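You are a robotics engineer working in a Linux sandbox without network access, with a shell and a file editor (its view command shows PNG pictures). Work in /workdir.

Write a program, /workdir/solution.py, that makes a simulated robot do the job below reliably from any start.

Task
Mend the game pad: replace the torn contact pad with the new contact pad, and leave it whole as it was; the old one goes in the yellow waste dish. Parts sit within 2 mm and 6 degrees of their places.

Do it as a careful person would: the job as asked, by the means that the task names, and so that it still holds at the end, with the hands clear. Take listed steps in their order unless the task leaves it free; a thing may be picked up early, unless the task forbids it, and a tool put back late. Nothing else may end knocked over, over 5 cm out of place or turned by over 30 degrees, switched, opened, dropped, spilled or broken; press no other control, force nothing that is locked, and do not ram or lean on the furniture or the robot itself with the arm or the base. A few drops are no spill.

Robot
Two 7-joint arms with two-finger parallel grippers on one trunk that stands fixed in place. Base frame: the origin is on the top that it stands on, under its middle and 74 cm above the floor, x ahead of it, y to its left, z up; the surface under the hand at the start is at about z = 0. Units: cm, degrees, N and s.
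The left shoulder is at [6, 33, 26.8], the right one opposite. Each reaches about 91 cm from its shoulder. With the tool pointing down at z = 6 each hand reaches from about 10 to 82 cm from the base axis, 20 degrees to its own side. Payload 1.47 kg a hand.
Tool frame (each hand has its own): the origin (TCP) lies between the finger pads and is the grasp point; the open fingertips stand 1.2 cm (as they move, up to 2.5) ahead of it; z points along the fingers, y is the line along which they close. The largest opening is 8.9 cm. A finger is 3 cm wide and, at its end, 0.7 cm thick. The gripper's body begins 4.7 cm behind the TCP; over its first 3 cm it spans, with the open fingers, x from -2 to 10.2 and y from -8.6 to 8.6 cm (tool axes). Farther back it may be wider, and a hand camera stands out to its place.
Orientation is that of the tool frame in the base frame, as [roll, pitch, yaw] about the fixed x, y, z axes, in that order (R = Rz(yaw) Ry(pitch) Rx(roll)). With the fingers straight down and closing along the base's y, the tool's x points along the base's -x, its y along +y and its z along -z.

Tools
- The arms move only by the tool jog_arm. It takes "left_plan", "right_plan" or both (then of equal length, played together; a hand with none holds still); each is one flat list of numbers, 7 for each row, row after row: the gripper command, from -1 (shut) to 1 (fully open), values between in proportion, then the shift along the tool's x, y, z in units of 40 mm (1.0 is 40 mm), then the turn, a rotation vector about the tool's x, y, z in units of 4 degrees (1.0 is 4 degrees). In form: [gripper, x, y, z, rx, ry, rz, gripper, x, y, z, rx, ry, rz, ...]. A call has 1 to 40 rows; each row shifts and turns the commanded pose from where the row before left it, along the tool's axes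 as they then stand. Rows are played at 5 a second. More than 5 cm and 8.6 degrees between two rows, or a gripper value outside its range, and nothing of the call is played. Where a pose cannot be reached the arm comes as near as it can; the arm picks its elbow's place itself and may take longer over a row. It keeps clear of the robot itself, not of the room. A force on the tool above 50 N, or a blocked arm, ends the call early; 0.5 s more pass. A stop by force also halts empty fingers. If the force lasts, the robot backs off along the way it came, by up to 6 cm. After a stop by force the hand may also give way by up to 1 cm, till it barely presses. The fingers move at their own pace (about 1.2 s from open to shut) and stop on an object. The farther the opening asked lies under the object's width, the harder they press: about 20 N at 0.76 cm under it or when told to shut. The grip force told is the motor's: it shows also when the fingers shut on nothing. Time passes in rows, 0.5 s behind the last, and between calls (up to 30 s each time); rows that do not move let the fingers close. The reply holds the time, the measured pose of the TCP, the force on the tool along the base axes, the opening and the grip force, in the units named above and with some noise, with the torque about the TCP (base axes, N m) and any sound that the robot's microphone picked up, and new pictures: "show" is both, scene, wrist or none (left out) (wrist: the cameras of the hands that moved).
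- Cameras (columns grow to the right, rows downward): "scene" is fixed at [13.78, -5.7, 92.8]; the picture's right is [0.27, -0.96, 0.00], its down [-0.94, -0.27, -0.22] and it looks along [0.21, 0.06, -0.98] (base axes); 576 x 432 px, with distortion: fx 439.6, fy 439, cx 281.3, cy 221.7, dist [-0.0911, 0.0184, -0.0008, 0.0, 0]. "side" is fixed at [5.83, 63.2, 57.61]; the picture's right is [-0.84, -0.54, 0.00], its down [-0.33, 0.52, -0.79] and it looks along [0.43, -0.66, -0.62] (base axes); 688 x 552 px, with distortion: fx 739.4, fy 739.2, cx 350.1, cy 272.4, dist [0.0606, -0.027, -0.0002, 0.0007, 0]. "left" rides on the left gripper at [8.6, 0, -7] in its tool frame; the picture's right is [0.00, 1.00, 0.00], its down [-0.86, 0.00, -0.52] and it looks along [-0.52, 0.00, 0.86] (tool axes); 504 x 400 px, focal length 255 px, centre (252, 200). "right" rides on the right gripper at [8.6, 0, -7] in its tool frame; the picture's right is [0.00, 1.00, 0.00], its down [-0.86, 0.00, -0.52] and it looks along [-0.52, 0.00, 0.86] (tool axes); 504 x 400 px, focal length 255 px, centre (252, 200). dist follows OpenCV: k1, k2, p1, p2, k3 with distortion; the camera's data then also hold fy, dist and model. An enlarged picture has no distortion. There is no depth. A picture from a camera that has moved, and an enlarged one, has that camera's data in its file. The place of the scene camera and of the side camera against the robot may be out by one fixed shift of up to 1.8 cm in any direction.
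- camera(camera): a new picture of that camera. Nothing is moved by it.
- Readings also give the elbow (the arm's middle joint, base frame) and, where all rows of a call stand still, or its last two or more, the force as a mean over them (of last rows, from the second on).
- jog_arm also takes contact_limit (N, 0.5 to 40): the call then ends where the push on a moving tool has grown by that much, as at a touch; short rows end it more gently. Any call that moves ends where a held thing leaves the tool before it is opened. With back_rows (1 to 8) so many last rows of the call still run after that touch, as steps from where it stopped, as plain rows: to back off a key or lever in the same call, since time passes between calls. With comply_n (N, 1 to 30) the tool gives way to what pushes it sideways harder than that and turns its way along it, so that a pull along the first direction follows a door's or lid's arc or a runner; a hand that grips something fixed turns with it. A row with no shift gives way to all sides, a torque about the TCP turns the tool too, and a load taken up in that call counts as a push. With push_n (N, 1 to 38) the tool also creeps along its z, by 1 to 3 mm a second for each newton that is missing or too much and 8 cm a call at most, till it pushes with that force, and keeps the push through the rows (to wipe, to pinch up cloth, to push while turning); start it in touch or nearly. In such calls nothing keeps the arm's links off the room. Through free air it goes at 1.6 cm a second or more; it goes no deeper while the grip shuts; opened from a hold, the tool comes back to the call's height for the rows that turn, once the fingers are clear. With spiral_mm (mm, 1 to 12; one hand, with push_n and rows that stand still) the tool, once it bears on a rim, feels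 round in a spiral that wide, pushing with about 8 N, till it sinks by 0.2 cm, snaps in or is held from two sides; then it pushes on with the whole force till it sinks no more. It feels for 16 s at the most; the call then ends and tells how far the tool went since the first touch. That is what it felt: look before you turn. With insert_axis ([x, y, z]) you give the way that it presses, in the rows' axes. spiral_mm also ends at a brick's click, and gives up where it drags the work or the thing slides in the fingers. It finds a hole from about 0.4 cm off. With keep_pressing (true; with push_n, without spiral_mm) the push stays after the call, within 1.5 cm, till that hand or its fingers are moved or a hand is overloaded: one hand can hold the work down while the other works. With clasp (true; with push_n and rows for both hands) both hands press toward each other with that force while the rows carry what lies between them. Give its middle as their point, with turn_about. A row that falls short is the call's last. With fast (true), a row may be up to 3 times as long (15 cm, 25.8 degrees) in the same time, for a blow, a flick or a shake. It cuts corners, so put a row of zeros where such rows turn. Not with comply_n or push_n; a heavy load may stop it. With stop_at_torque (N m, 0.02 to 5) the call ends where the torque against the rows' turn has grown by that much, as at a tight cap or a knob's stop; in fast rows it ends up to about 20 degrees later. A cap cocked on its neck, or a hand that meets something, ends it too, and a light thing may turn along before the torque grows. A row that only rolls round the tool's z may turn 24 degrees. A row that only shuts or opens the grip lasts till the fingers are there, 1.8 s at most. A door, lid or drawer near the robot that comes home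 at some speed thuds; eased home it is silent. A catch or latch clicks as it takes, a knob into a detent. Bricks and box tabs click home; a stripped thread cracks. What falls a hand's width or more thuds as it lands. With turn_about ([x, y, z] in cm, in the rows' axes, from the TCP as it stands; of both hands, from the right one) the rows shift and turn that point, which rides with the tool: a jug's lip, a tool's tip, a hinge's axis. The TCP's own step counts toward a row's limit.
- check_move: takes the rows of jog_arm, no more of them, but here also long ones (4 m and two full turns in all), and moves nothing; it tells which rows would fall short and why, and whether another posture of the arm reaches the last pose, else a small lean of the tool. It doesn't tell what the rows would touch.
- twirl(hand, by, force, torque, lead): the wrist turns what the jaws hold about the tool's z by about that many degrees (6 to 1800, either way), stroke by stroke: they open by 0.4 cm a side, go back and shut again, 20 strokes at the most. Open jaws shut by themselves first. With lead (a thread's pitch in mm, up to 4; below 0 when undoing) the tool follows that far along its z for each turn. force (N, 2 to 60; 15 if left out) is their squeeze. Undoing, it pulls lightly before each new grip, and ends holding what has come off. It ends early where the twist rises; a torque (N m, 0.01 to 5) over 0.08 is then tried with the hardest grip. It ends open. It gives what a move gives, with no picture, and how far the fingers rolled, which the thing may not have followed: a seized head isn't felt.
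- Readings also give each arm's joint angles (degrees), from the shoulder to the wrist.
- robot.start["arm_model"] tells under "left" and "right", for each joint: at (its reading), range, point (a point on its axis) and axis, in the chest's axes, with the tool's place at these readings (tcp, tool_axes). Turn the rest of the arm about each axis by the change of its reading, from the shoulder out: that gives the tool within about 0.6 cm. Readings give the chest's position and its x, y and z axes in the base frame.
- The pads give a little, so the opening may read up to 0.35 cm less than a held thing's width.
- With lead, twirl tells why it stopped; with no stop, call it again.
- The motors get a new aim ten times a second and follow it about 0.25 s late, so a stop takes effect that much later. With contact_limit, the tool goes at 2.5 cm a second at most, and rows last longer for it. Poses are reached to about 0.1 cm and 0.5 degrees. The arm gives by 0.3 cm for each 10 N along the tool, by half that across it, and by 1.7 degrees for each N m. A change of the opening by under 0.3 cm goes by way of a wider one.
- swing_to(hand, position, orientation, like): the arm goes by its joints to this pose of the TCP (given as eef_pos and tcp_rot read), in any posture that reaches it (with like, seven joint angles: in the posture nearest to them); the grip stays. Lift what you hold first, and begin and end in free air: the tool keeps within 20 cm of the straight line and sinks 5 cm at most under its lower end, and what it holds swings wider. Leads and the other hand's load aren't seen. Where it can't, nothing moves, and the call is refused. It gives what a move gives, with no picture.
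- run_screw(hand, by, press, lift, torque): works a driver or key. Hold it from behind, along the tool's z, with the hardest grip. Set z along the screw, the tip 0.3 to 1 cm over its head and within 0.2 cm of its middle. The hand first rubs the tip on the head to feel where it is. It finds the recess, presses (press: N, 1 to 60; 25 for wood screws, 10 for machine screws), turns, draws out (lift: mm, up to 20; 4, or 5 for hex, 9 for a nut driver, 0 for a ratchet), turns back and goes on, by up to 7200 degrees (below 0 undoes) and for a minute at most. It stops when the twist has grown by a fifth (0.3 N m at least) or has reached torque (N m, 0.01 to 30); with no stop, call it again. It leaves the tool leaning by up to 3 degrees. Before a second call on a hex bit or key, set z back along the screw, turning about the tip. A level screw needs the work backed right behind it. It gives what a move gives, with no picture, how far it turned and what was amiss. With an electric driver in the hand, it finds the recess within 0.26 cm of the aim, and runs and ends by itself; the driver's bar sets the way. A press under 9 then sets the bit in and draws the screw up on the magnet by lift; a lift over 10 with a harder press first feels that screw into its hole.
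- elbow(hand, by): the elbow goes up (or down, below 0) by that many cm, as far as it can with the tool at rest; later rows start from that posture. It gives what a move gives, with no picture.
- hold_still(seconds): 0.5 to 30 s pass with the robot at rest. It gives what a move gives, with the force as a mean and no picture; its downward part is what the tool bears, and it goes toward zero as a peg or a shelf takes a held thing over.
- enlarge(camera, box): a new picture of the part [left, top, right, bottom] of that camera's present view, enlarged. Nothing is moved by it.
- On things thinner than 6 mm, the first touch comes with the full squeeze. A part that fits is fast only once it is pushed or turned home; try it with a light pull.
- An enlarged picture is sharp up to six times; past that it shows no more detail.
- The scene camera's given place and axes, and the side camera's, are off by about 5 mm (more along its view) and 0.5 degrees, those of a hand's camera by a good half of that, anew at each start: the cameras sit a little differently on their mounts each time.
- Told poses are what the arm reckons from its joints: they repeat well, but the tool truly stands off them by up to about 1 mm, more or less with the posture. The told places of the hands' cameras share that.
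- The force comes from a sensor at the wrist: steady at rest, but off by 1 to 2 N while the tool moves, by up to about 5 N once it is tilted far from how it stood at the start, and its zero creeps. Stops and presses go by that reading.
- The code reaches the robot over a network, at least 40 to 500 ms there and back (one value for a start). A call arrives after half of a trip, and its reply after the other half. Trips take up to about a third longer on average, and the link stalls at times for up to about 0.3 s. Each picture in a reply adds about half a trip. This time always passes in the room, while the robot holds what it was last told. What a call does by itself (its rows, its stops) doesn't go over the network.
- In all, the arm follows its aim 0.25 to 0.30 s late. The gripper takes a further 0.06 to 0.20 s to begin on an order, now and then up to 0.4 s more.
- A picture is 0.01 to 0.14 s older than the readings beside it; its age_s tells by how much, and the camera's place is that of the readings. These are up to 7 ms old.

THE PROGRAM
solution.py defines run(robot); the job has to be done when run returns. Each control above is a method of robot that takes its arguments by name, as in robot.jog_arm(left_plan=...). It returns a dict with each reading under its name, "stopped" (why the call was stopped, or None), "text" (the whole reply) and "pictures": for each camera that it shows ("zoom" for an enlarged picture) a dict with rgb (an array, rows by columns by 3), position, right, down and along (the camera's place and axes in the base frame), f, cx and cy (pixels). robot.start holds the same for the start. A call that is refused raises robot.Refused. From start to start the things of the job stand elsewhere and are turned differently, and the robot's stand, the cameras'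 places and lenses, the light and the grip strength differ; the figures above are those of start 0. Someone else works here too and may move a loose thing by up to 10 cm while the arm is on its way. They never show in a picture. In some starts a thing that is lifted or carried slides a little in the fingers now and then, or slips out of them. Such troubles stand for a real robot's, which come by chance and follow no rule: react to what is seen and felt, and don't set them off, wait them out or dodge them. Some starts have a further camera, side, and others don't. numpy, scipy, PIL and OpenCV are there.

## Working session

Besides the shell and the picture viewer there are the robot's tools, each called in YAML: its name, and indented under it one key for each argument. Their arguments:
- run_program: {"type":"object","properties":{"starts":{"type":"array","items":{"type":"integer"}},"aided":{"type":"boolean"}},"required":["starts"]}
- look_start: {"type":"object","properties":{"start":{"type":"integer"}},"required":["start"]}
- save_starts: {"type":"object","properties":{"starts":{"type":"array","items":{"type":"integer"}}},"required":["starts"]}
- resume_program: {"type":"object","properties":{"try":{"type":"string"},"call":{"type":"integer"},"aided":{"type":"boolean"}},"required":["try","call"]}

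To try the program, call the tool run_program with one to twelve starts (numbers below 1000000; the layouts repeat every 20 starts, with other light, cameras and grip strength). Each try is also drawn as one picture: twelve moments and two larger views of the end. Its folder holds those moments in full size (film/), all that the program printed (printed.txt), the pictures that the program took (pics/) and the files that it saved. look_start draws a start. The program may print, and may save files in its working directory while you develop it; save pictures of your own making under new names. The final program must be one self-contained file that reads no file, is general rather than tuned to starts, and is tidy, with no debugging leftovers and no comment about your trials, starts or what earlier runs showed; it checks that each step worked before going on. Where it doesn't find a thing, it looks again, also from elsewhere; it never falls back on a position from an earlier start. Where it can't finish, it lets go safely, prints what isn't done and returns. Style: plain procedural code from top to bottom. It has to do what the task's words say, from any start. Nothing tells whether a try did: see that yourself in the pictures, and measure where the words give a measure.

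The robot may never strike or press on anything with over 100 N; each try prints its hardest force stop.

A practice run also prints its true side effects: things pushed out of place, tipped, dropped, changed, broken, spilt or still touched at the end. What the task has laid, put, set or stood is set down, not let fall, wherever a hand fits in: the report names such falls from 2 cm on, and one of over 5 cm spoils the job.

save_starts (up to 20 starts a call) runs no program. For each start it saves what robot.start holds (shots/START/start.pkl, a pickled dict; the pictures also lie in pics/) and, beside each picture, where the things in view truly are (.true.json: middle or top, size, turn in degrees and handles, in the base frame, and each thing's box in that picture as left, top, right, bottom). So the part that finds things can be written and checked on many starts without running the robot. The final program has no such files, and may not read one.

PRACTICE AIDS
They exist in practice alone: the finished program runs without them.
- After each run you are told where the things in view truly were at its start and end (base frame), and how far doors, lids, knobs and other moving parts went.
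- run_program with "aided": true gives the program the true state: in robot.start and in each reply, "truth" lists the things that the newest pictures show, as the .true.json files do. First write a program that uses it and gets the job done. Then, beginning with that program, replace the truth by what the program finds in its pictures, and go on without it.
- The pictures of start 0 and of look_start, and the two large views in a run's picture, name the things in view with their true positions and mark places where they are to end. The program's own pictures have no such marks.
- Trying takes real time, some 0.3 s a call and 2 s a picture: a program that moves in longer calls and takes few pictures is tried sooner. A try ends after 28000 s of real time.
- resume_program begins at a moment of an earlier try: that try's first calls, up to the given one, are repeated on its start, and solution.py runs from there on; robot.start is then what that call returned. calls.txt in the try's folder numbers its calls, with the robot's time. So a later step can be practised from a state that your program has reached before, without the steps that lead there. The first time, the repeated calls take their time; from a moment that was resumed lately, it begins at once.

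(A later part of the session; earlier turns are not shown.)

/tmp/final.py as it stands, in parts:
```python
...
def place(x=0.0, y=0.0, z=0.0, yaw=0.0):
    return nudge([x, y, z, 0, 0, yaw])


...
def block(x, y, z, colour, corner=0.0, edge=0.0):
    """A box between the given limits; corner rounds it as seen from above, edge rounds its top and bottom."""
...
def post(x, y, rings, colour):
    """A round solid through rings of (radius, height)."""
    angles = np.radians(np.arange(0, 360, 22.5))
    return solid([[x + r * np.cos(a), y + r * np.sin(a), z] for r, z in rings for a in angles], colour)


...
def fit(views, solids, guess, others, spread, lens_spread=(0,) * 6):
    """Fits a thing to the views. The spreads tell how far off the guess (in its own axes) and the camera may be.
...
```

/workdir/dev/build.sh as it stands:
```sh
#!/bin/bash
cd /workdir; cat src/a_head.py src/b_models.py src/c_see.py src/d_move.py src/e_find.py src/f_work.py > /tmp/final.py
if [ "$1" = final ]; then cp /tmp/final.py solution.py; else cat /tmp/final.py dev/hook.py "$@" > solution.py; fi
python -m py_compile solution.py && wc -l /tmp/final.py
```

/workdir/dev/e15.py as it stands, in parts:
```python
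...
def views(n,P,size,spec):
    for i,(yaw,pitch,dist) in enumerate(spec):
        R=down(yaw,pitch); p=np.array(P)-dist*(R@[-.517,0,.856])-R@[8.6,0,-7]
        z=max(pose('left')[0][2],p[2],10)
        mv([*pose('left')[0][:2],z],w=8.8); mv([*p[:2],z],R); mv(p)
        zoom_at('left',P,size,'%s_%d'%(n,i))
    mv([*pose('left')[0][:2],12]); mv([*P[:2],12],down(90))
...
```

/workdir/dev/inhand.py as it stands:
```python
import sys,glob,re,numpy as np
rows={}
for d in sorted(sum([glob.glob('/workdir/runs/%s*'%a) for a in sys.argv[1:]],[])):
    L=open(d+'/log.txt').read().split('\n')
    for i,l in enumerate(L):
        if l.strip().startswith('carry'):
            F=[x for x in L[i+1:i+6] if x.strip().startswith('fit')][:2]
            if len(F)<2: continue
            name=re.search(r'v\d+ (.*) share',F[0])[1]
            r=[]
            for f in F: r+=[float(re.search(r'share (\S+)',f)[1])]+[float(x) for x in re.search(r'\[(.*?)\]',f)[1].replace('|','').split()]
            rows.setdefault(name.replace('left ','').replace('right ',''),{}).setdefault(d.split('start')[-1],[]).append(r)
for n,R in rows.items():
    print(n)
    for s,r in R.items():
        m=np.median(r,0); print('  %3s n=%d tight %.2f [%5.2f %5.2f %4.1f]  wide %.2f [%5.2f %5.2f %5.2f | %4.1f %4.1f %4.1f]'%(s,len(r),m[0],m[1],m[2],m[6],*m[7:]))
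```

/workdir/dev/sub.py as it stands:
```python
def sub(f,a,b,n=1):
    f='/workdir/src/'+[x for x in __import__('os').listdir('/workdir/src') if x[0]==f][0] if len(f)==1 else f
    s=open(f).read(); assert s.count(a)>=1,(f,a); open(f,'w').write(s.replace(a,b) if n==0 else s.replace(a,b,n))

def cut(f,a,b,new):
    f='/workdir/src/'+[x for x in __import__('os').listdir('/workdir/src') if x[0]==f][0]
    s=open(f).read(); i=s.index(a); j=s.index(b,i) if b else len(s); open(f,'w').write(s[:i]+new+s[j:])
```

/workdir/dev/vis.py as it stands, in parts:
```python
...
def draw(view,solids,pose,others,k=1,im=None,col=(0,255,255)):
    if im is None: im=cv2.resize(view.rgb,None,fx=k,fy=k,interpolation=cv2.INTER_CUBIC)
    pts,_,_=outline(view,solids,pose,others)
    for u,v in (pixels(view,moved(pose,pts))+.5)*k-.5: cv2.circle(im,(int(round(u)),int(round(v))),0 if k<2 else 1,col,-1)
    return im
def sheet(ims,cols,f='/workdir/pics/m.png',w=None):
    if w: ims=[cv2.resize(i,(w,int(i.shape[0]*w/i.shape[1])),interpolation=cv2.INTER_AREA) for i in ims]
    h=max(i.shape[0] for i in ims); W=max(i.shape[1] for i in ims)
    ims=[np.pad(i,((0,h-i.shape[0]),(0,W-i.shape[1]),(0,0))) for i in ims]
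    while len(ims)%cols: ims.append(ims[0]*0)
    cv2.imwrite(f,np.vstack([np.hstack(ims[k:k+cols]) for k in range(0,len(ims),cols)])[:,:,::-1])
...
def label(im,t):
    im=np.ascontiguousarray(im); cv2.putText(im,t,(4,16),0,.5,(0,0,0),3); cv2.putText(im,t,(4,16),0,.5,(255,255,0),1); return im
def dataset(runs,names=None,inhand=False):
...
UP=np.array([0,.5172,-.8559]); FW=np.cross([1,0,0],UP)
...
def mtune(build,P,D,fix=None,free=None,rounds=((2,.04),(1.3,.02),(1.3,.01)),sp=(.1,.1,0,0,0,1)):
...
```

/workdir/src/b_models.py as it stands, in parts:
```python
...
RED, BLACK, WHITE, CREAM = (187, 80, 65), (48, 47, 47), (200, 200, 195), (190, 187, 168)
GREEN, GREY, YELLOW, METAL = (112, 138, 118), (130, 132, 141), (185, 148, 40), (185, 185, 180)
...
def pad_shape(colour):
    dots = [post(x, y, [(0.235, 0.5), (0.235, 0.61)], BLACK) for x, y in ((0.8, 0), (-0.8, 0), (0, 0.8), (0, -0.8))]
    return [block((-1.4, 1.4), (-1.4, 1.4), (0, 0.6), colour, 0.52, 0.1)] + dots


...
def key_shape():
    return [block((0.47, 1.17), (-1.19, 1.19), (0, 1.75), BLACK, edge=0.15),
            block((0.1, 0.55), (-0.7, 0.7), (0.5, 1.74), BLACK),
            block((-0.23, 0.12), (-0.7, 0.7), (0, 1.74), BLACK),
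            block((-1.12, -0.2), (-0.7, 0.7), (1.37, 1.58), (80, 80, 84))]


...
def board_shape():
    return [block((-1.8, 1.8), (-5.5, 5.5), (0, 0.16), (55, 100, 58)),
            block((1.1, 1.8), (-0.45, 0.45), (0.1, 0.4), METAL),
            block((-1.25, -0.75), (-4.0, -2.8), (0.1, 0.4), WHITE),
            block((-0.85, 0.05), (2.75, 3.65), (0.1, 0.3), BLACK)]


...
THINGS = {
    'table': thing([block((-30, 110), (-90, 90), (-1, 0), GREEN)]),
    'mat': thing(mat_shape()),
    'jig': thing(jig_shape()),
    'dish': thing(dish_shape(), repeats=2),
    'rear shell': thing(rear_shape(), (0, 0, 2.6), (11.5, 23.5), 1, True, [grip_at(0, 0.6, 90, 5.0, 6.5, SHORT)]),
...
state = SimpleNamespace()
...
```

```bash
cd /workdir && cat > /tmp/t2.py <<'EOF'
exec(open('/workdir/dev/vis.py').read())
fix=place(*(0.2*UP-.01*FW))
ims=[]
for names,ih,k in ((['new pad'],False,3),(['torn pad'],False,3),(['cell'],True,3),(['board'],False,3)):
    D=dataset(['021'],names,ih)
    D=[d for d in D if len(d.views)==1]
    for d in D[::max(1,len(D)//k)][:k]:
        state.lens=d.lens@fix
        S=THINGS[d.name].solids
        p,s=fit(d.views,S,d.pose,d.others,(.1,.1,0,0,0,1))
        ims.append(label(draw(d.views[0],S,p,d.others),'%s %d %.2f'%(d.run,d.n,s)))
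sheet(ims,3,w=520)
EOF
time python /tmp/t2.py
```

```text
real	0m14.075s
user	0m14.538s
sys	0m0.354s
```

View /workdir/pics/m.png

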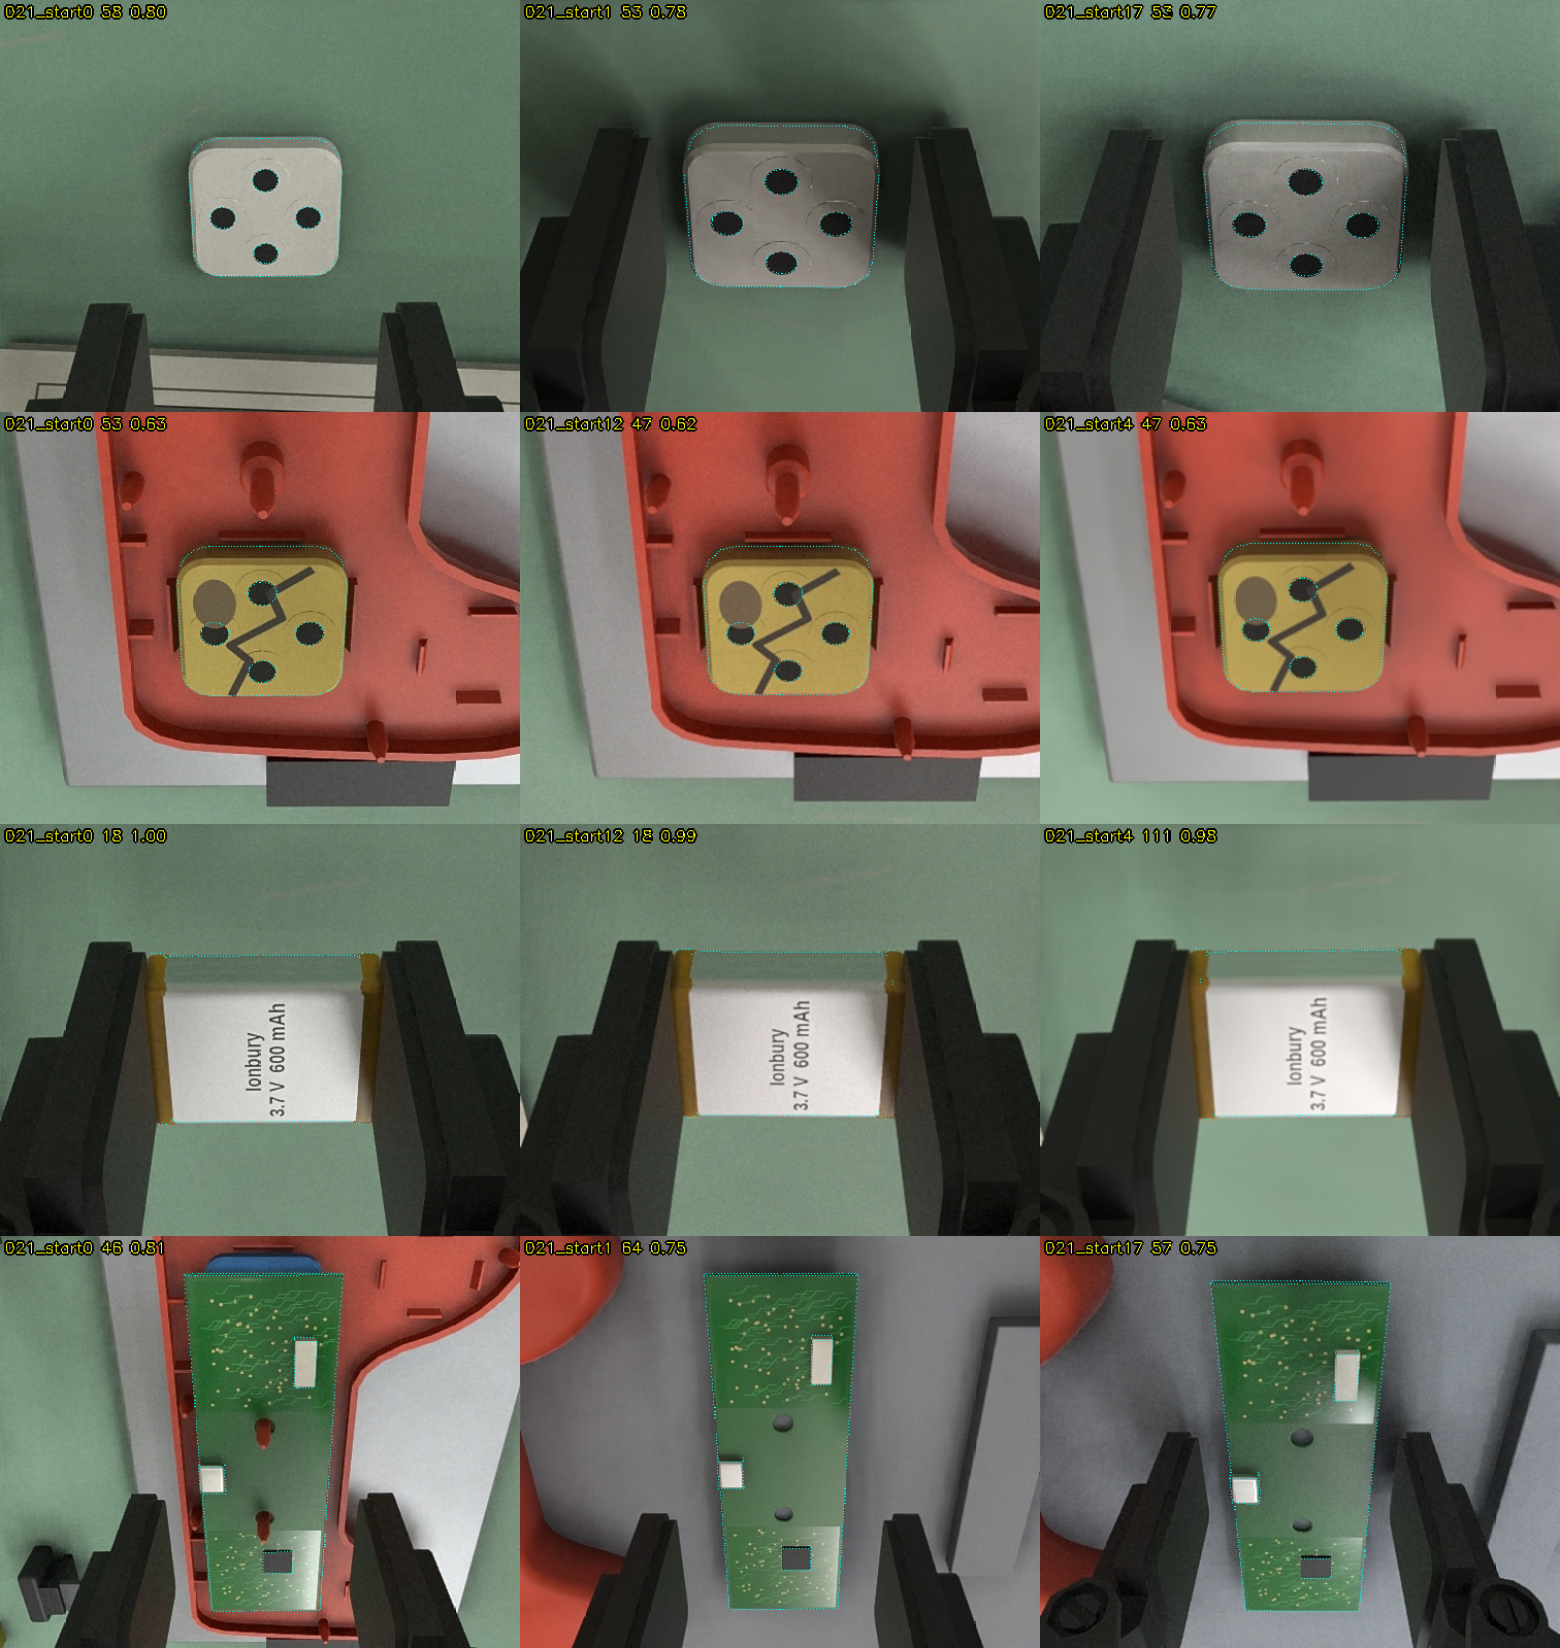

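```bash
cd /workdir && cat > /tmp/t3.py <<'EOF'
exec(open('/workdir/dev/vis.py').read())
fix=place(*(0.2*UP-.01*FW))
which=sys.argv[1]
if which=='pad':
    D=[d for d in dataset(['021'],['new pad']) if len(d.views)==1]; D=D[::2][:10]
    def build(P):
        dots = [post(x*P['d'], y*P['d'], [(P['r'], 0.3), (P['r'], P['h']+.01)], BLACK) for x, y in ((1, 0), (-1, 0), (0, 1), (0, -1))]
        w=P['w']
        return [block((-w,w), (-w,w), (P['z0'], P['h']), WHITE, P['c'], P['e'])] + dots
    mtune(build,dict(w=1.4,d=.8,r=.235,h=.6,z0=0,c=.52,e=.1),D,fix)
if which=='board':
    D=[d for d in dataset(['021'],['board']) if len(d.views)==1]; D=D[::3][:10]
    def build(P):
        return [block((-P['w'], P['w']), (-P['l'], P['l']), (0, 0.16), (55, 100, 58)),
            block((P['ux0'], P['ux1']), (-P['uy'], P['uy']), (0.1, P['uz']), METAL),
            block((P['ax0'], P['ax1']), (P['ay0'], P['ay1']), (0.1, P['az']), WHITE),
            block((P['bx0'], P['bx1']), (P['by0'], P['by1']), (0.1, P['bz']), BLACK)]
    mtune(build,dict(w=1.8,l=5.5,ux0=1.1,ux1=1.8,uy=.45,uz=.4,ax0=-1.25,ax1=-.75,ay0=-4,ay1=-2.8,az=.4,bx0=-.85,bx1=.05,by0=2.75,by1=3.65,bz=.3),D,fix)
if which=='key':
    D=[d for d in dataset(['021'],['left key','right key']) if len(d.views)==1]; D=D[::4][:12]
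    def build(P):
        return [block((P['x0'], P['x1']), (-P['w'], P['w']), (0, P['h']), BLACK, edge=P['e']),
            block((0.1, 0.55), (-P['w2'], P['w2']), (0.5, P['h2']), BLACK),
            block((P['x2'], 0.12), (-P['w2'], P['w2']), (0, P['h2']), BLACK),
            block((P['x3'], -0.2), (-P['w3'], P['w3']), (1.37, P['h3']), (80, 80, 84))]
    mtune(build,dict(x0=.47,x1=1.17,w=1.19,h=1.75,e=.15,w2=.7,h2=1.74,x2=-.23,x3=-1.12,w3=.7,h3=1.58),D,fix)
EOF
(OMP_NUM_THREADS=1 python /tmp/t3.py pad; OMP_NUM_THREADS=1 python /tmp/t3.py key) > /tmp/o1 & OMP_NUM_THREADS=1 python /tmp/t3.py board; wait; cat /tmp/o1
```

```text
share 0.75 score 0.314 {'w': 1.8, 'l': 5.5, 'ux0': 1.14, 'ux1': 1.76, 'uy': 0.45, 'uz': 0.32, 'ax0': -1.25, 'ax1': -0.75, 'ay0': -4, 'ay1': -2.8, 'az': 0.32, 'bx0': -0.81, 'bx1': 0.05, 'by0': 2.83, 'by1': 3.61, 'bz': 0.3}
share 0.76 score 0.314 {'w': 1.8, 'l': 5.5, 'ux0': 1.16, 'ux1': 1.78, 'uy': 0.47, 'uz': 0.34, 'ax0': -1.27, 'ax1': -0.75, 'ay0': -4, 'ay1': -2.76, 'az': 0.32, 'bx0': -0.83, 'bx1': 0.07, 'by0': 2.77, 'by1': 3.61, 'bz': 0.3}
share 0.77 score 0.316 {'w': 1.81, 'l': 5.5, 'ux0': 1.16, 'ux1': 1.79, 'uy': 0.47, 'uz': 0.33, 'ax0': -1.27, 'ax1': -0.75, 'ay0': -4, 'ay1': -2.76, 'az': 0.32, 'bx0': -0.83, 'bx1': 0.07, 'by0': 2.77, 'by1': 3.61, 'bz': 0.3}
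share 0.81 score 0.642 {'w': 1.4, 'd': 0.8, 'r': 0.235, 'h': 0.6, 'z0': -0.24, 'c': 0.48, 'e': 0.1}
share 0.97 score 0.618 {'w': 1.4, 'd': 0.8, 'r': 0.235, 'h': 0.6, 'z0': -0.28, 'c': 0.48, 'e': 0.1}
share 0.97 score 0.619 {'w': 1.4, 'd': 0.81, 'r': 0.235, 'h': 0.6, 'z0': -0.28, 'c': 0.48, 'e': 0.1}
share 0.97 score 0.546 {'x0': 0.43, 'x1': 1.17, 'w': 1.19, 'h': 1.79, 'e': 0.19, 'w2': 0.7, 'h2': 1.74, 'x2': -0.23, 'x3': -1.12, 'w3': 0.7, 'h3': 1.54}
share 0.97 score 0.541 {'x0': 0.39, 'x1': 1.17, 'w': 1.19, 'h': 1.79, 'e': 0.19, 'w2': 0.72, 'h2': 1.76, 'x2': -0.23, 'x3': -1.12, 'w3': 0.72, 'h3': 1.54}
share 0.97 score 0.549 {'x0': 0.39, 'x1': 1.17, 'w': 1.2, 'h': 1.8, 'e': 0.2, 'w2': 0.71, 'h2': 1.76, 'x2': -0.23, 'x3': -1.12, 'w3': 0.71, 'h3': 1.55}
```

```bash
cd /workdir && cat > /tmp/t3.py <<'EOF'
exec(open('/workdir/dev/vis.py').read())
fix=place(*(0.2*UP-.01*FW))
which=sys.argv[1]
D=[d for d in dataset(['021'],['new pad']) if len(d.views)==1]; D=D[::2][:10]
def build(P):
    dots = [post(x*P['d'], y*P['d'], [(P['r'], 0.3), (P['r'], P['h']+.01)], BLACK) for x, y in ((1, 0), (-1, 0), (0, 1), (0, -1))]
    w=P['w']
    if which=='a': return [block((-w,w), (-w,w), (0, P['h']), WHITE, P['c'])] + dots
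    return [block((-w,w), (-w,w), (0, P['h']-P['e']), WHITE, P['c']),block((-w,w), (-w,w), (0.1, P['h']), WHITE, P['c'], P['e'])] + dots
mtune(build,dict(w=1.4,d=.8,r=.235,h=.6,c=.52,e=.1),D,fix)
EOF
(OMP_NUM_THREADS=1 python /tmp/t3.py a) > /tmp/o1 & OMP_NUM_THREADS=1 python /tmp/t3.py b; wait; cat /tmp/o1
```

```text
share 0.87 score 0.528 {'w': 1.4, 'd': 0.8, 'r': 0.235, 'h': 0.6, 'c': 0.44, 'e': 0.1}
share 0.88 score 0.500 {'w': 1.4, 'd': 0.8, 'r': 0.235, 'h': 0.6, 'c': 0.44, 'e': 0.1}
share 0.88 score 0.505 {'w': 1.41, 'd': 0.81, 'r': 0.235, 'h': 0.6, 'c': 0.46, 'e': 0.1}
share 0.85 score 0.508 {'w': 1.4, 'd': 0.8, 'r': 0.235, 'h': 0.64, 'c': 0.44, 'e': 0.1}
share 0.93 score 0.467 {'w': 1.4, 'd': 0.8, 'r': 0.235, 'h': 0.64, 'c': 0.44, 'e': 0.1}
share 0.92 score 0.468 {'w': 1.4, 'd': 0.8, 'r': 0.235, 'h': 0.65, 'c': 0.43, 'e': 0.1}
```

```bash
cd /workdir && python - <<'EOF'
exec(open('dev/sub.py').read())
sub('b',"""    dots = [post(x, y, [(0.235, 0.5), (0.235, 0.61)], BLACK) for x, y in ((0.8, 0), (-0.8, 0), (0, 0.8), (0, -0.8))]
    return [block((-1.4, 1.4), (-1.4, 1.4), (0, 0.6), colour, 0.52, 0.1)] + dots""","""    dots = [post(x, y, [(0.235, 0.5), (0.235, 0.63)], BLACK) for x, y in ((0.8, 0), (-0.8, 0), (0, 0.8), (0, -0.8))]
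    return [block((-1.4, 1.4), (-1.4, 1.4), (0, 0.62), colour, 0.45)] + dots""")
sub('b',"""block((0.47, 1.17), (-1.19, 1.19), (0, 1.75), BLACK, edge=0.15),
            block((0.1, 0.55), (-0.7, 0.7), (0.5, 1.74), BLACK),
            block((-0.23, 0.12), (-0.7, 0.7), (0, 1.74), BLACK),
            block((-1.12, -0.2), (-0.7, 0.7), (1.37, 1.58), (80, 80, 84))]""","""block((0.4, 1.17), (-1.2, 1.2), (0, 1.8), BLACK, edge=0.2),
            block((0.1, 0.55), (-0.71, 0.71), (0.5, 1.76), BLACK),
            block((-0.23, 0.12), (-0.71, 0.71), (0, 1.76), BLACK),
            block((-1.12, -0.2), (-0.71, 0.71), (1.37, 1.55), (80, 80, 84))]""")
sub('b',"""block((1.1, 1.8), (-0.45, 0.45), (0.1, 0.4), METAL),
            block((-1.25, -0.75), (-4.0, -2.8), (0.1, 0.4), WHITE),
            block((-0.85, 0.05), (2.75, 3.65), (0.1, 0.3), BLACK)]""","""block((1.15, 1.8), (-0.46, 0.46), (0.1, 0.36), METAL),
            block((-1.26, -0.75), (-4.0, -2.78), (0.1, 0.34), WHITE),
            block((-0.83, 0.05), (2.78, 3.62), (0.1, 0.3), BLACK)]""")
EOF
dev/build.sh; python dev/sum.py 021
```

```text
1096 /tmp/final.py
021_start0 OK | slid rear shell aside v014 | low v030 left motor share 0.20  | low v030 left motor share 0.30  | slid left motor aside v030 | left motor: it slipped out of the fingers; trying again | low v031 left motor share 0.30  | SEARCH left motor t=180 j3=10 | slid frame aside v044 | slid board aside v048 | slid new pad seat v060 | slid board seat v068 | slid board seat v072 | slid frame seat v080 | low v083 frame share 0.14  | frame: it is not between the fingers; trying again | low v084 frame share 0.03  | SEARCH frame t=509 j3=23 | END t=708 cpu=24
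021_start1 OK | low v018 cell share 0.44  | slid cell aside v018 | slid frame aside v038 | slid board aside v042 | slid board seat v058 | slid board seat v062 | slid board seat v066 | slid board seat v070 | board: 1.18 .46 .50 1.02 .00 +.00  | slid frame seat v078 | low v102 cell share 0.05  | slid cell seat v102 | END t=558 cpu=22
021_start4 OK | slid rear shell aside v014 | slid frame aside v038 | slid board aside v042 | board: .92 1.17 .78 1.00 .02 +.02  | slid frame seat v062 | slid frame seat v066 | slid frame seat v070 | slid frame seat v074 | slid frame seat v078 | slid frame seat v082 | slid frame seat v086 | right key: .40 .37 .01S  | low v110 cell share 0.39  | low v110 cell share 0.40  | slid cell seat v110 | low v114 cell share 0.39  | low v114 cell share 0.45  | slid cell seat v114 | low v118 cell share 0.36  | low v118 cell share 0.39  | slid cell seat v118 | rear shell: .81 .82 .04S  | END t=694 cpu=25
021_start6 OK | slid frame aside v038 | slid board aside v042 | slid board seat v058 | board: .35 .57 .57 .63 .02 +.02  | slid frame seat v066 | slid frame seat v070 | slid frame seat v074 | slid frame seat v078 | slid frame seat v082 | slid frame seat v086 | low v093 right motor share 0.03  | right motor: it is not between the fingers; trying again | low v094 right motor share 0.00  | SEARCH right motor t=523 j3=26 | slid left motor seat v103 | rear shell: .84 .85 .35 .07S  | END t=720 cpu=26
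021_start12 OK | slid frame aside v038 | slid board aside v042 | board: 1.20 1.23 1.21 1.21 .72 1.12 1.22 1.21 .04 +.04  | slid frame seat v062 | slid frame seat v066 | slid frame seat v070 | slid frame seat v074 | slid frame seat v078 | left motor: .04 +.03 .08 +.00 .00S  | low v096 left key share 0.00  | SEARCH left key t=630 j3=-22 | END t=747 cpu=25
021_start17 OK | slid board aside v042 | slid torn pad dish v049 | slid board seat v058 | rear shell: .90 .89 .04S  | END t=611 cpu=19
```

run_program:
  starts: [21,22,23,25]

```text
start 21: the program ran to its end; ended at 550 s after 410 calls; force stops 0; side effects: none; picture: runs/022_start21/film.png
truly, at the start (base frame, cm): new contact pad middle [38.7, -6.0, 0.3], turned 156.0 degrees; game pad front shell middle [25.2, 6.0, 2.9], turned -90.0 degrees; shoulder key middle [29.1, 9.8, 3.1], turned -90.0 degrees; shoulder key middle [29.1, 2.2, 3.1], turned -90.0 degrees; game pad rear shell middle [25.2, 6.0, 3.7], turned -90.0 degrees; yellow waste dish top [22.9, -12.7, 0.4], turned -26.0 degrees; game pad leaflet middle [53.6, 6.0, 13.3], turned -90.0 degrees; waste dish middle [22.9, -12.7, 1.2], turned -26.0 degrees; parts mat middle [27.2, 29.5, 0.6], turned -90.0 degrees
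truly, at the end (base frame, cm): new contact pad middle [26.9, 10.4, 2.5], turned 180.0 degrees; arrow key rubber middle [27.0, 1.6, 2.5], turned -90.0 degrees; game pad front shell middle [25.2, 6.0, 2.9], turned -90.0 degrees; inner frame middle [27.0, 6.0, 3.4], turned -90.0 degrees; rumble motor middle [23.8, 0.7, 3.0], turned -90.0 degrees; shoulder key middle [29.1, 9.8, 3.1], turned -90.0 degrees; shoulder key middle [29.1, 2.2, 3.1], turned -90.0 degrees; pouch cell middle [27.0, 6.0, 4.0], turned -91.0 degrees; game pad rear shell middle [25.2, 6.0, 3.7], turned -90.0 degrees; torn contact pad middle [22.8, -12.9, 0.7], turned -117.0 degrees; yellow waste dish top [22.9, -12.7, 0.4], turned -26.0 degrees; waste dish middle [22.9, -12.7, 1.2], turned -26.0 degrees; game pad leaflet middle [53.6, 6.0, 13.3], turned -90.0 degrees; parts mat middle [27.2, 29.5, 0.6], turned -90.0 degrees
The new contact pad is in, the game pad is closed and the torn pad lies in the dish.

start 22: the program ran to its end; ended at 281 s after 249 calls; force stops 0; side effects: none; picture: runs/022_start22/film.png
truly, at the start (base frame, cm): new contact pad middle [38.5, 0.3, 0.3], turned 86.0 degrees; game pad front shell middle [25.2, 6.0, 2.9], turned -90.0 degrees; shoulder key middle [29.1, 9.8, 3.1], turned -90.0 degrees; shoulder key middle [29.1, 2.2, 3.1], turned -90.0 degrees; game pad rear shell middle [25.2, 6.0, 3.7], turned -90.0 degrees; yellow waste dish top [23.0, -10.9, 0.4], turned -161.0 degrees; game pad leaflet middle [53.6, 6.0, 13.3], turned -90.0 degrees; parts mat middle [27.2, 29.5, 0.6], turned -90.0 degrees; waste dish middle [23.0, -10.9, 1.2], turned -161.0 degrees
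truly, at the end (base frame, cm): new contact pad middle [38.5, 0.3, 0.3], turned 86.0 degrees; game pad board middle [27.0, 6.0, 3.1], turned -90.0 degrees; game pad front shell middle [25.2, 6.0, 2.9], turned -90.0 degrees; inner frame middle [27.0, 6.0, 3.4], turned -90.0 degrees; rumble motor middle [39.9, 15.9, 0.8], turned -88.0 degrees; rumble motor middle [23.9, 0.7, 3.0], turned -90.0 degrees; shoulder key middle [34.6, 12.5, 0.9], turned -90.0 degrees; shoulder key middle [33.6, -5.0, 0.9], turned -90.0 degrees; pouch cell middle [38.0, 6.1, 0.4], turned -90.0 degrees; game pad rear shell middle [36.8, 29.6, 1.5], turned -90.0 degrees; torn contact pad middle [27.0, 10.4, 2.5], turned -90.0 degrees; yellow waste dish top [23.0, -10.9, 0.4], turned -161.0 degrees; game pad leaflet middle [53.6, 6.0, 13.3], turned -90.0 degrees; parts mat middle [27.2, 29.5, 0.6], turned -90.0 degrees; waste dish middle [23.0, -10.9, 1.2], turned -161.0 degrees
rear shell: the fingers do not hold it; trying again
left motor: it slipped out of the fingers; trying again
left motor: the fingers do not hold it; trying again
left motor: the fingers do not hold it; trying again
left motor: the fingers do not hold it; trying again
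left motor: the fingers do not hold it; trying again
left motor: the fingers do not hold it; trying again
left motor: the fingers do not hold it; trying again
left motor: the fingers do not hold it; trying again
left motor: the fingers do not hold it; trying again
left motor: the fingers do not hold it; trying again
Stopped: the left motor could not be brought to its place. Not done: open the game pad; put the torn pad in the dish; fit the new pad and close the game pad

start 23: the program ran to its end; ended at 583 s after 406 calls; force stops 0; side effects: none; picture: runs/022_start23/film.png
truly, at the start (base frame, cm): new contact pad middle [16.3, -5.3, 0.3], turned -12.0 degrees; game pad front shell middle [35.2, 11.0, 2.9], turned -90.0 degrees; shoulder key middle [39.1, 14.8, 3.1], turned -90.0 degrees; shoulder key middle [39.1, 7.2, 3.1], turned -90.0 degrees; game pad rear shell middle [35.2, 11.0, 3.7], turned -90.0 degrees; yellow waste dish top [31.4, -6.4, 0.4], turned -170.0 degrees; parts mat middle [37.2, 34.5, 0.6], turned -90.0 degrees; game pad leaflet middle [63.6, 11.0, 13.3], turned -90.0 degrees; waste dish middle [31.4, -6.4, 1.2], turned -170.0 degrees
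truly, at the end (base frame, cm): new contact pad middle [33.1, 27.0, 0.7], turned 0.0 degrees; arrow key rubber middle [37.0, 6.6, 2.5], turned -90.0 degrees; game pad board middle [38.5, 34.5, 1.4], turned -90.0 degrees; game pad front shell middle [35.2, 11.0, 2.9], turned -90.0 degrees; inner frame middle [23.5, 11.0, 0.3], turned -90.0 degrees; rumble motor middle [49.8, 21.0, 0.8], turned -90.0 degrees; rumble motor middle [25.3, 1.4, 0.8], turned -90.0 degrees; shoulder key middle [44.5, 17.4, 0.9], turned -90.0 degrees; shoulder key middle [44.5, 4.5, 0.9], turned -90.0 degrees; pouch cell middle [48.0, 11.0, 0.4], turned -90.0 degrees; game pad rear shell middle [46.6, 34.5, 1.5], turned -90.0 degrees; torn contact pad middle [31.4, -6.5, 0.7], turned -81.0 degrees; yellow waste dish top [31.4, -6.4, 0.4], turned -170.0 degrees; parts mat middle [37.2, 34.5, 0.6], turned -90.0 degrees; game pad leaflet middle [63.6, 11.0, 13.3], turned -90.0 degrees; waste dish middle [31.4, -6.4, 1.2], turned -170.0 degrees
Stopped: the new pad could not be brought to its place. Not done: fit the new pad and close the game pad

start 25: the program ran to its end; ended at 614 s after 530 calls; force stops 0; side effects: none; picture: runs/022_start25/film.png
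truly, at the start (base frame, cm): new contact pad middle [34.4, -3.0, 0.3], turned 31.0 degrees; game pad front shell middle [25.1, 11.0, 2.9], turned -90.0 degrees; shoulder key middle [29.1, 14.8, 3.1], turned -90.0 degrees; shoulder key middle [29.1, 7.2, 3.1], turned -90.0 degrees; game pad rear shell middle [25.1, 11.0, 3.7], turned -90.0 degrees; yellow waste dish top [27.8, -13.9, 0.4], turned 139.0 degrees; game pad leaflet middle [53.6, 11.0, 13.3], turned -90.0 degrees; parts mat middle [27.2, 34.5, 0.6], turned -90.0 degrees; waste dish middle [27.8, -13.9, 1.2], turned 139.0 degrees
truly, at the end (base frame, cm): new contact pad middle [26.9, 15.4, 2.5], turned 90.0 degrees; arrow key rubber middle [27.0, 6.6, 2.5], turned -90.0 degrees; game pad front shell middle [25.1, 11.0, 2.9], turned -90.0 degrees; inner frame middle [27.0, 11.0, 3.4], turned -90.0 degrees; rumble motor middle [23.8, 5.7, 3.0], turned -90.0 degrees; shoulder key middle [29.1, 14.8, 3.1], turned -90.0 degrees; shoulder key middle [29.1, 7.2, 3.1], turned -90.0 degrees; game pad rear shell middle [25.1, 11.0, 3.7], turned -90.0 degrees; torn contact pad middle [27.7, -13.9, 0.7], turned -131.0 degrees; yellow waste dish top [27.8, -13.9, 0.4], turned 139.0 degrees; game pad leaflet middle [53.6, 11.0, 13.3], turned -90.0 degrees; parts mat middle [27.2, 34.5, 0.6], turned -90.0 degrees; waste dish middle [27.8, -13.9, 1.2], turned 139.0 degrees
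The new contact pad is in, the game pad is closed and the torn pad lies in the dish.
```

```bash
cd /workdir && python dev/sum.py 022 | cut -c1-900; python dev/inhand.py 022; grep -n "left motor aside" -A60 runs/022_start22/log.txt | cut -c1-170 | head -70
```

```text
022_start21 OK | slid torn pad dish v049 | frame: .05 +.04 .04S  | right key: .44 .41 .04S  | left key: .45 .06S  | END t=550 cpu=17
022_start22 FAILED | low v014 rear shell share 0.30  | slid rear shell aside v014 | slid rear shell aside v015 | rear shell: the fingers do not hold it; trying again | low v017 rear shell share 0.49  | slid rear shell aside v018 | slid left motor aside v034 | left motor: it slipped out of the fingers; trying again | left motor: the fingers do not hold it; trying again | left motor: the fingers do not hold it; trying again | left motor: the fingers do not hold it; trying again | left motor: the fingers do not hold it; trying again | left motor: the fingers do not hold it; trying again | left motor: the fingers do not hold it; trying again | left motor: the fingers do not hold it; trying again | left motor: the fingers do not hold it; trying again | left motor: the fingers do not hold it; trying again | Stopped: the left motor could not be brought to its place. Not done: open the game pad;
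022_start23 FAILED | slid left key aside v022 | slid torn pad dish v049 | slid new pad seat v054 | slid new pad seat v058 | slid new pad seat v062 | slid new pad seat v066 | slid new pad seat v070 | slid new pad seat v074 | slid new pad seat v078 | slid new pad seat v082 | slid new pad seat v086 | slid new pad seat v090 | Stopped: the new pad could not be brought to its place. Not done: fit the new pad and close the game pad | END t=582 cpu=17
022_start25 OK | slid torn pad dish v049 | slid new pad seat v054 | slid new pad seat v058 | slid new pad seat v062 | slid new pad seat v066 | slid new pad seat v070 | slid new pad seat v074 | slid new pad seat v078 | END t=614 cpu=21
rear shell
   21 n=2 tight 0.82 [-0.03  0.02  0.2]  wide 0.84 [-0.03  0.04 -0.04 |  0.7  0.0 -0.1]
   22 n=3 tight 0.54 [-0.09 -0.06 -0.8]  wide 0.89 [-0.05  0.05 -0.38 |  0.7 -0.3  0.1]
   23 n=1 tight 0.96 [-0.06 -0.07  0.1]  wide 0.96 [-0.06 -0.07  0.00 | -0.1  0.1  0.2]
   25 n=2 tight 0.91 [-0.06 -0.03  0.0]  wide 0.83 [-0.06 -0.06  0.03 |  0.2  0.1  0.0]
cell
   21 n=2 tight 0.96 [ 0.00  0.04  0.3]  wide 0.96 [ 0.01  0.03  0.03 |  1.0  0.0  0.3]
   22 n=1 tight 0.99 [-0.03  0.03  0.1]  wide 0.99 [-0.01  0.08 -0.05 |  1.1  0.0  0.0]
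   23 n=1 tight 0.99 [-0.02  0.03  0.3]  wide 0.99 [-0.01  0.04 -0.01 |  0.8  0.0  0.4]
   25 n=2 tight 0.79 [-0.04 -0.01  0.1]  wide 0.79 [-0.03 -0.02  0.01 |  0.5  0.0  0.1]
key
   21 n=4 tight 0.99 [-0.06  0.00 -0.1]  wide 0.99 [ 0.01  0.00 -0.07 |  0.0 -0.4 -0.1]
   22 n=2 tight 0.97 [-0.02  0.03  0.3]  wide 0.98 [ 0.01  0.02 -0.03 | -0.1  0.0  0.3]
   23 n=2 tight 0.94 [-0.04  0.03  0.2]  wide 0.99 [-0.06  0.03  0.01 | -0.1 -0.1  0.2]
   25 n=4 tight 0.99 [-0.01  0.05  0.1]  wide 0.99 [ 0.01  0.05 -0.01 | -0.1 -0.2 -0.1]
motor
   21 n=4 tight 0.94 [-0.06  0.01  0.2]  wide 0.94 [-0.03  0.00 -0.04 |  0.0 -0.2  0.2]
   22 n=1 tight 0.84 [-0.18  0.03  0.3]  wide 0.96 [-0.09  0.03 -0.16 |  0.0  2.6  0.3]
   23 n=2 tight 0.97 [-0.04  0.03  0.1]  wide 0.97 [-0.10  0.03  0.06 |  0.0  0.5  0.2]
   25 n=4 tight 0.95 [-0.03  0.04  0.1]  wide 0.94 [-0.07  0.04  0.02 |  0.0  0.5  0.1]
frame
   21 n=2 tight 0.85 [-0.01  0.06  0.0]  wide 0.85 [-0.01  0.06  0.02 |  0.2  0.0  0.0]
   23 n=1 tight 0.77 [-0.03 -0.08  0.1]  wide 0.77 [-0.03 -0.07 -0.02 |  0.4  0.0  0.1]
   25 n=2 tight 0.86 [-0.04 -0.01 -0.1]  wide 0.87 [-0.04  0.00 -0.03 |  0.1  0.0 -0.1]
board
   21 n=2 tight 0.89 [-0.01  0.01  0.2]  wide 0.89 [-0.01  0.04 -0.05 |  0.0 -0.1  0.2]
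   23 n=1 tight 0.94 [-0.03 -0.08  0.2]  wide 0.95 [-0.03 -0.08 -0.02 | -0.4 -0.1  0.2]
   25 n=2 tight 0.95 [-0.06 -0.04  0.1]  wide 0.95 [-0.06 -0.02 -0.06 | -0.1 -0.1  0.1]
torn pad
   21 n=1 tight 0.70 [ 0.00  0.07  0.5]  wide 0.85 [ 0.00  0.11 -0.07 | -1.9 -0.1  0.6]
   23 n=1 tight 0.73 [-0.03 -0.06  0.6]  wide 0.92 [-0.03 -0.08 -0.03 | -2.8 -0.1  0.5]
   25 n=1 tight 0.61 [-0.05 -0.04  0.2]  wide 0.77 [-0.05  0.04 -0.05 |  2.5  0.0  0.3]
new pad
   21 n=1 tight 0.78 [ 0.00  0.12  0.1]  wide 0.90 [ 0.00  0.07  0.02 | -2.3  0.0  0.1]
   23 n=20 tight 0.69 [-0.01 -0.01  0.0]  wide 0.78 [-0.01 -0.03  0.01 | -1.2  0.0  0.1]
   25 n=15 tight 0.68 [-0.05  0.01  0.0]  wide 0.80 [-0.04 -0.01  0.02 | -2.0  0.0  0.1]
109:bring left motor aside t=165 j3=15
110-  fit v032 left motor share 0.90 (23.00 11.34 2.20 y0.1 t0.0) [0.17 0.01 0.00 | 0.0 0.0 -0.2]  
111-  pick left motor False t=168 j3=15
112-    move t=172 touch 4 ok off -0.04 0.03 0.09 F [0.0, 0.2, 0.4] o 2.39  
113-    fit v033 left motor share 0.86 (23.00 11.33 2.20 y0.6 t0.0) [0.01 -0.00 0.00 | 0.0 0.0 0.4]  
114-    move t=174 touch None ok off -0.01 0.01 0.07 F [0.2, -0.3, 0.3] o 1.61 HEARD: POP 
115-    -> False o=1.61 g=15 F=[0.2, -0.3, 0.3] tool (22.97 11.36 5.31 y0.1 t0.1)
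116-  lay_aside t=174 j3=16
117-    carry (39.00 16.00 -0.00 y0.3 t0.0) t=174 j3=16
118-      fit v034 left motor share 0.84 (38.90 16.12 4.56 y0.8 t0.2) [-0.18 0.03 0.00 | 0.0 0.0 0.3]  
119-      fit v034 left motor share 0.96 (38.98 16.12 4.40 y0.9 t2.8) [-0.09 0.03 -0.16 | -0.0 2.6 0.3]  
120-      -> False
121-    move t=179 touch 4 ok off -0.00 -0.10 0.01 F [0.0, 0.0, 0.1] o 1.61  
122-    move t=180 touch 3 STOP off -0.03 -0.08 1.62 F [0.1, 0.3, 0.7] o 0.68  stopped in row 2 (left hand): the held thing left the tool; the commanded pose is now the 
123-  PRINT left motor: it slipped out of the fingers; trying again
124-  fit v035 left motor share 0.53 (38.46 15.87 1.01 y3.0 t0.4) [-0.53 -0.04 -0.00 | -0.0 -0.0 2.4]  LOW
125-  pick left motor False t=184 j3=2
126-    move t=190 touch 4 ok off -0.04 -0.05 0.00 F [-0.2, 0.1, 0.5] o 2.99  
127-    fit v036 left motor share 0.55 (38.20 15.82 1.01 y3.3 t0.4) [-0.26 -0.04 -0.00 | 0.0 0.0 0.3]  
128-  PRINT left motor: the fingers do not hold it; trying again
129-  fit v037 left motor share 0.51 (38.38 15.84 1.03 y3.2 t0.4) [0.17 0.02 0.00 | -0.0 0.0 -0.0]  LOW
130-  pick left motor False t=196 j3=2
131-    move t=201 touch 4 ok off -0.04 -0.03 -0.01 F [-0.1, 0.2, 0.6] o 3.04  
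132-    fit v038 left motor share 0.54 (38.16 15.78 1.03 y3.4 t0.4) [-0.22 -0.05 -0.00 | -0.0 -0.0 0.3]  
133-  PRINT left motor: the fingers do not hold it; trying again
134-  fit v039 left motor share 0.53 (38.35 15.85 1.04 y3.2 t0.4) [0.17 0.05 0.00 | -0.0 -0.0 -0.0]  LOW
135-  pick left motor False t=206 j3=3
136-    move t=211 touch 4 ok off -0.04 0.04 0.02 F [-0.1, 0.3, 0.5] o 2.96  
137-    fit v040 left motor share 0.54 (38.15 15.82 1.04 y3.5 t0.4) [-0.20 -0.02 -0.00 | 0.0 0.0 0.3]  
138-  PRINT left motor: the fingers do not hold it; trying again
139-  fit v041 left motor share 0.62 (38.38 15.87 1.04 y4.5 t0.4) [0.23 -0.01 -0.00 | 0.0 -0.0 1.3]  
140-  pick left motor False t=217 j3=3
141-    move t=222 touch 4 ok off -0.04 0.01 0.01 F [0.1, 0.0, 0.2] o 2.96  
142-    fit v042 left motor share 0.53 (38.16 15.77 1.04 y3.6 t0.4) [-0.22 -0.09 0.00 | 0.0 0.0 -0.9]  
143-  PRINT left motor: the fingers do not hold it; trying again
144-  fit v043 left motor share 0.52 (38.39 15.81 1.04 y3.4 t0.4) [0.23 -0.07 0.00 | -0.0 -0.0 -1.1]  LOW
145-  pick left motor False t=227 j3=3
146-    move t=232 touch 4 ok off 0.03 -0.06 0.06 F [-0.2, 0.2, 0.6] o 3.04  
147-    fit v044 left motor share 0.55 (38.19 15.80 1.04 y3.5 t0.4) [-0.20 -0.00 -0.00 | 0.0 -0.0 0.0]  
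148-  PRINT left motor: the fingers do not hold it; trying again
149-  fit v045 left motor share 0.62 (38.42 15.89 0.96 y4.5 t0.4) [0.23 0.13 0.00 | -0.0 -0.0 1.2]  
150-  pick left motor False t=238 j3=4
151-    move t=243 touch 4 ok off 0.07 -0.03 0.00 F [0.2, 0.0, 0.5] o 2.96  
152-    fit v046 left motor share 0.54 (38.25 15.77 0.96 y3.6 t0.4) [-0.18 -0.11 0.00 | 0.0 0.0 -1.0]  
153-  PRINT left motor: the fingers do not hold it; trying again
154-  fit v047 left motor share 0.61 (38.42 15.87 0.97 y4.5 t0.5) [0.17 0.01 -0.00 | 0.0 0.0 -0.1]  
155-  pick left motor False t=248 j3=4
156-    move t=253 touch 4 ok off 0.04 -0.05 0.02 F [0.4, 0.2, 0.4] o 2.96  
157-    fit v048 left motor share 0.56 (38.25 15.81 0.97 y3.6 t0.5) [-0.17 -0.05 0.00 | -0.0 0.0 -0.9]  
158-  PRINT left motor: the fingers do not hold it; trying again
159-  fit v049 left motor share 0.63 (38.42 15.86 0.97 y4.5 t0.5) [0.18 0.03 -0.00 | -0.0 -0.0 -0.1]  
160-  pick left motor False t=259 j3=4
161-    move t=264 touch 4 ok off 0.02 -0.04 0.05 F [0.2, 0.3, 0.4] o 2.99  
162-    fit v050 left motor share 0.54 (38.25 15.79 0.97 y3.6 t0.5) [-0.17 -0.06 0.00 | 0.0 -0.0 -0.9]  
163-  PRINT left motor: the fingers do not hold it; trying again
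164-  fit v051 left motor share 0.60 (38.43 15.86 0.97 y4.2 t0.5) [0.18 0.05 0.00 | 0.0 0.0 -0.4]  
165-  pick left motor False t=269 j3=4
166-    move t=274 touch 4 ok off -0.02 -0.03 -0.03 F [0.2, 0.0, 0.2] o 3.04  
167-    fit v052 left motor share 0.56 (38.22 15.82 0.97 y3.5 t0.5) [-0.20 -0.03 -0.00 | -0.0 0.0 -0.7]  
168-  PRINT left motor: the fingers do not hold it; trying again
169-PRINT Stopped: the left motor could not be brought to its place. Not done: open the game pad; put the torn pad in the dish; fit the new pad and close the game pad
```

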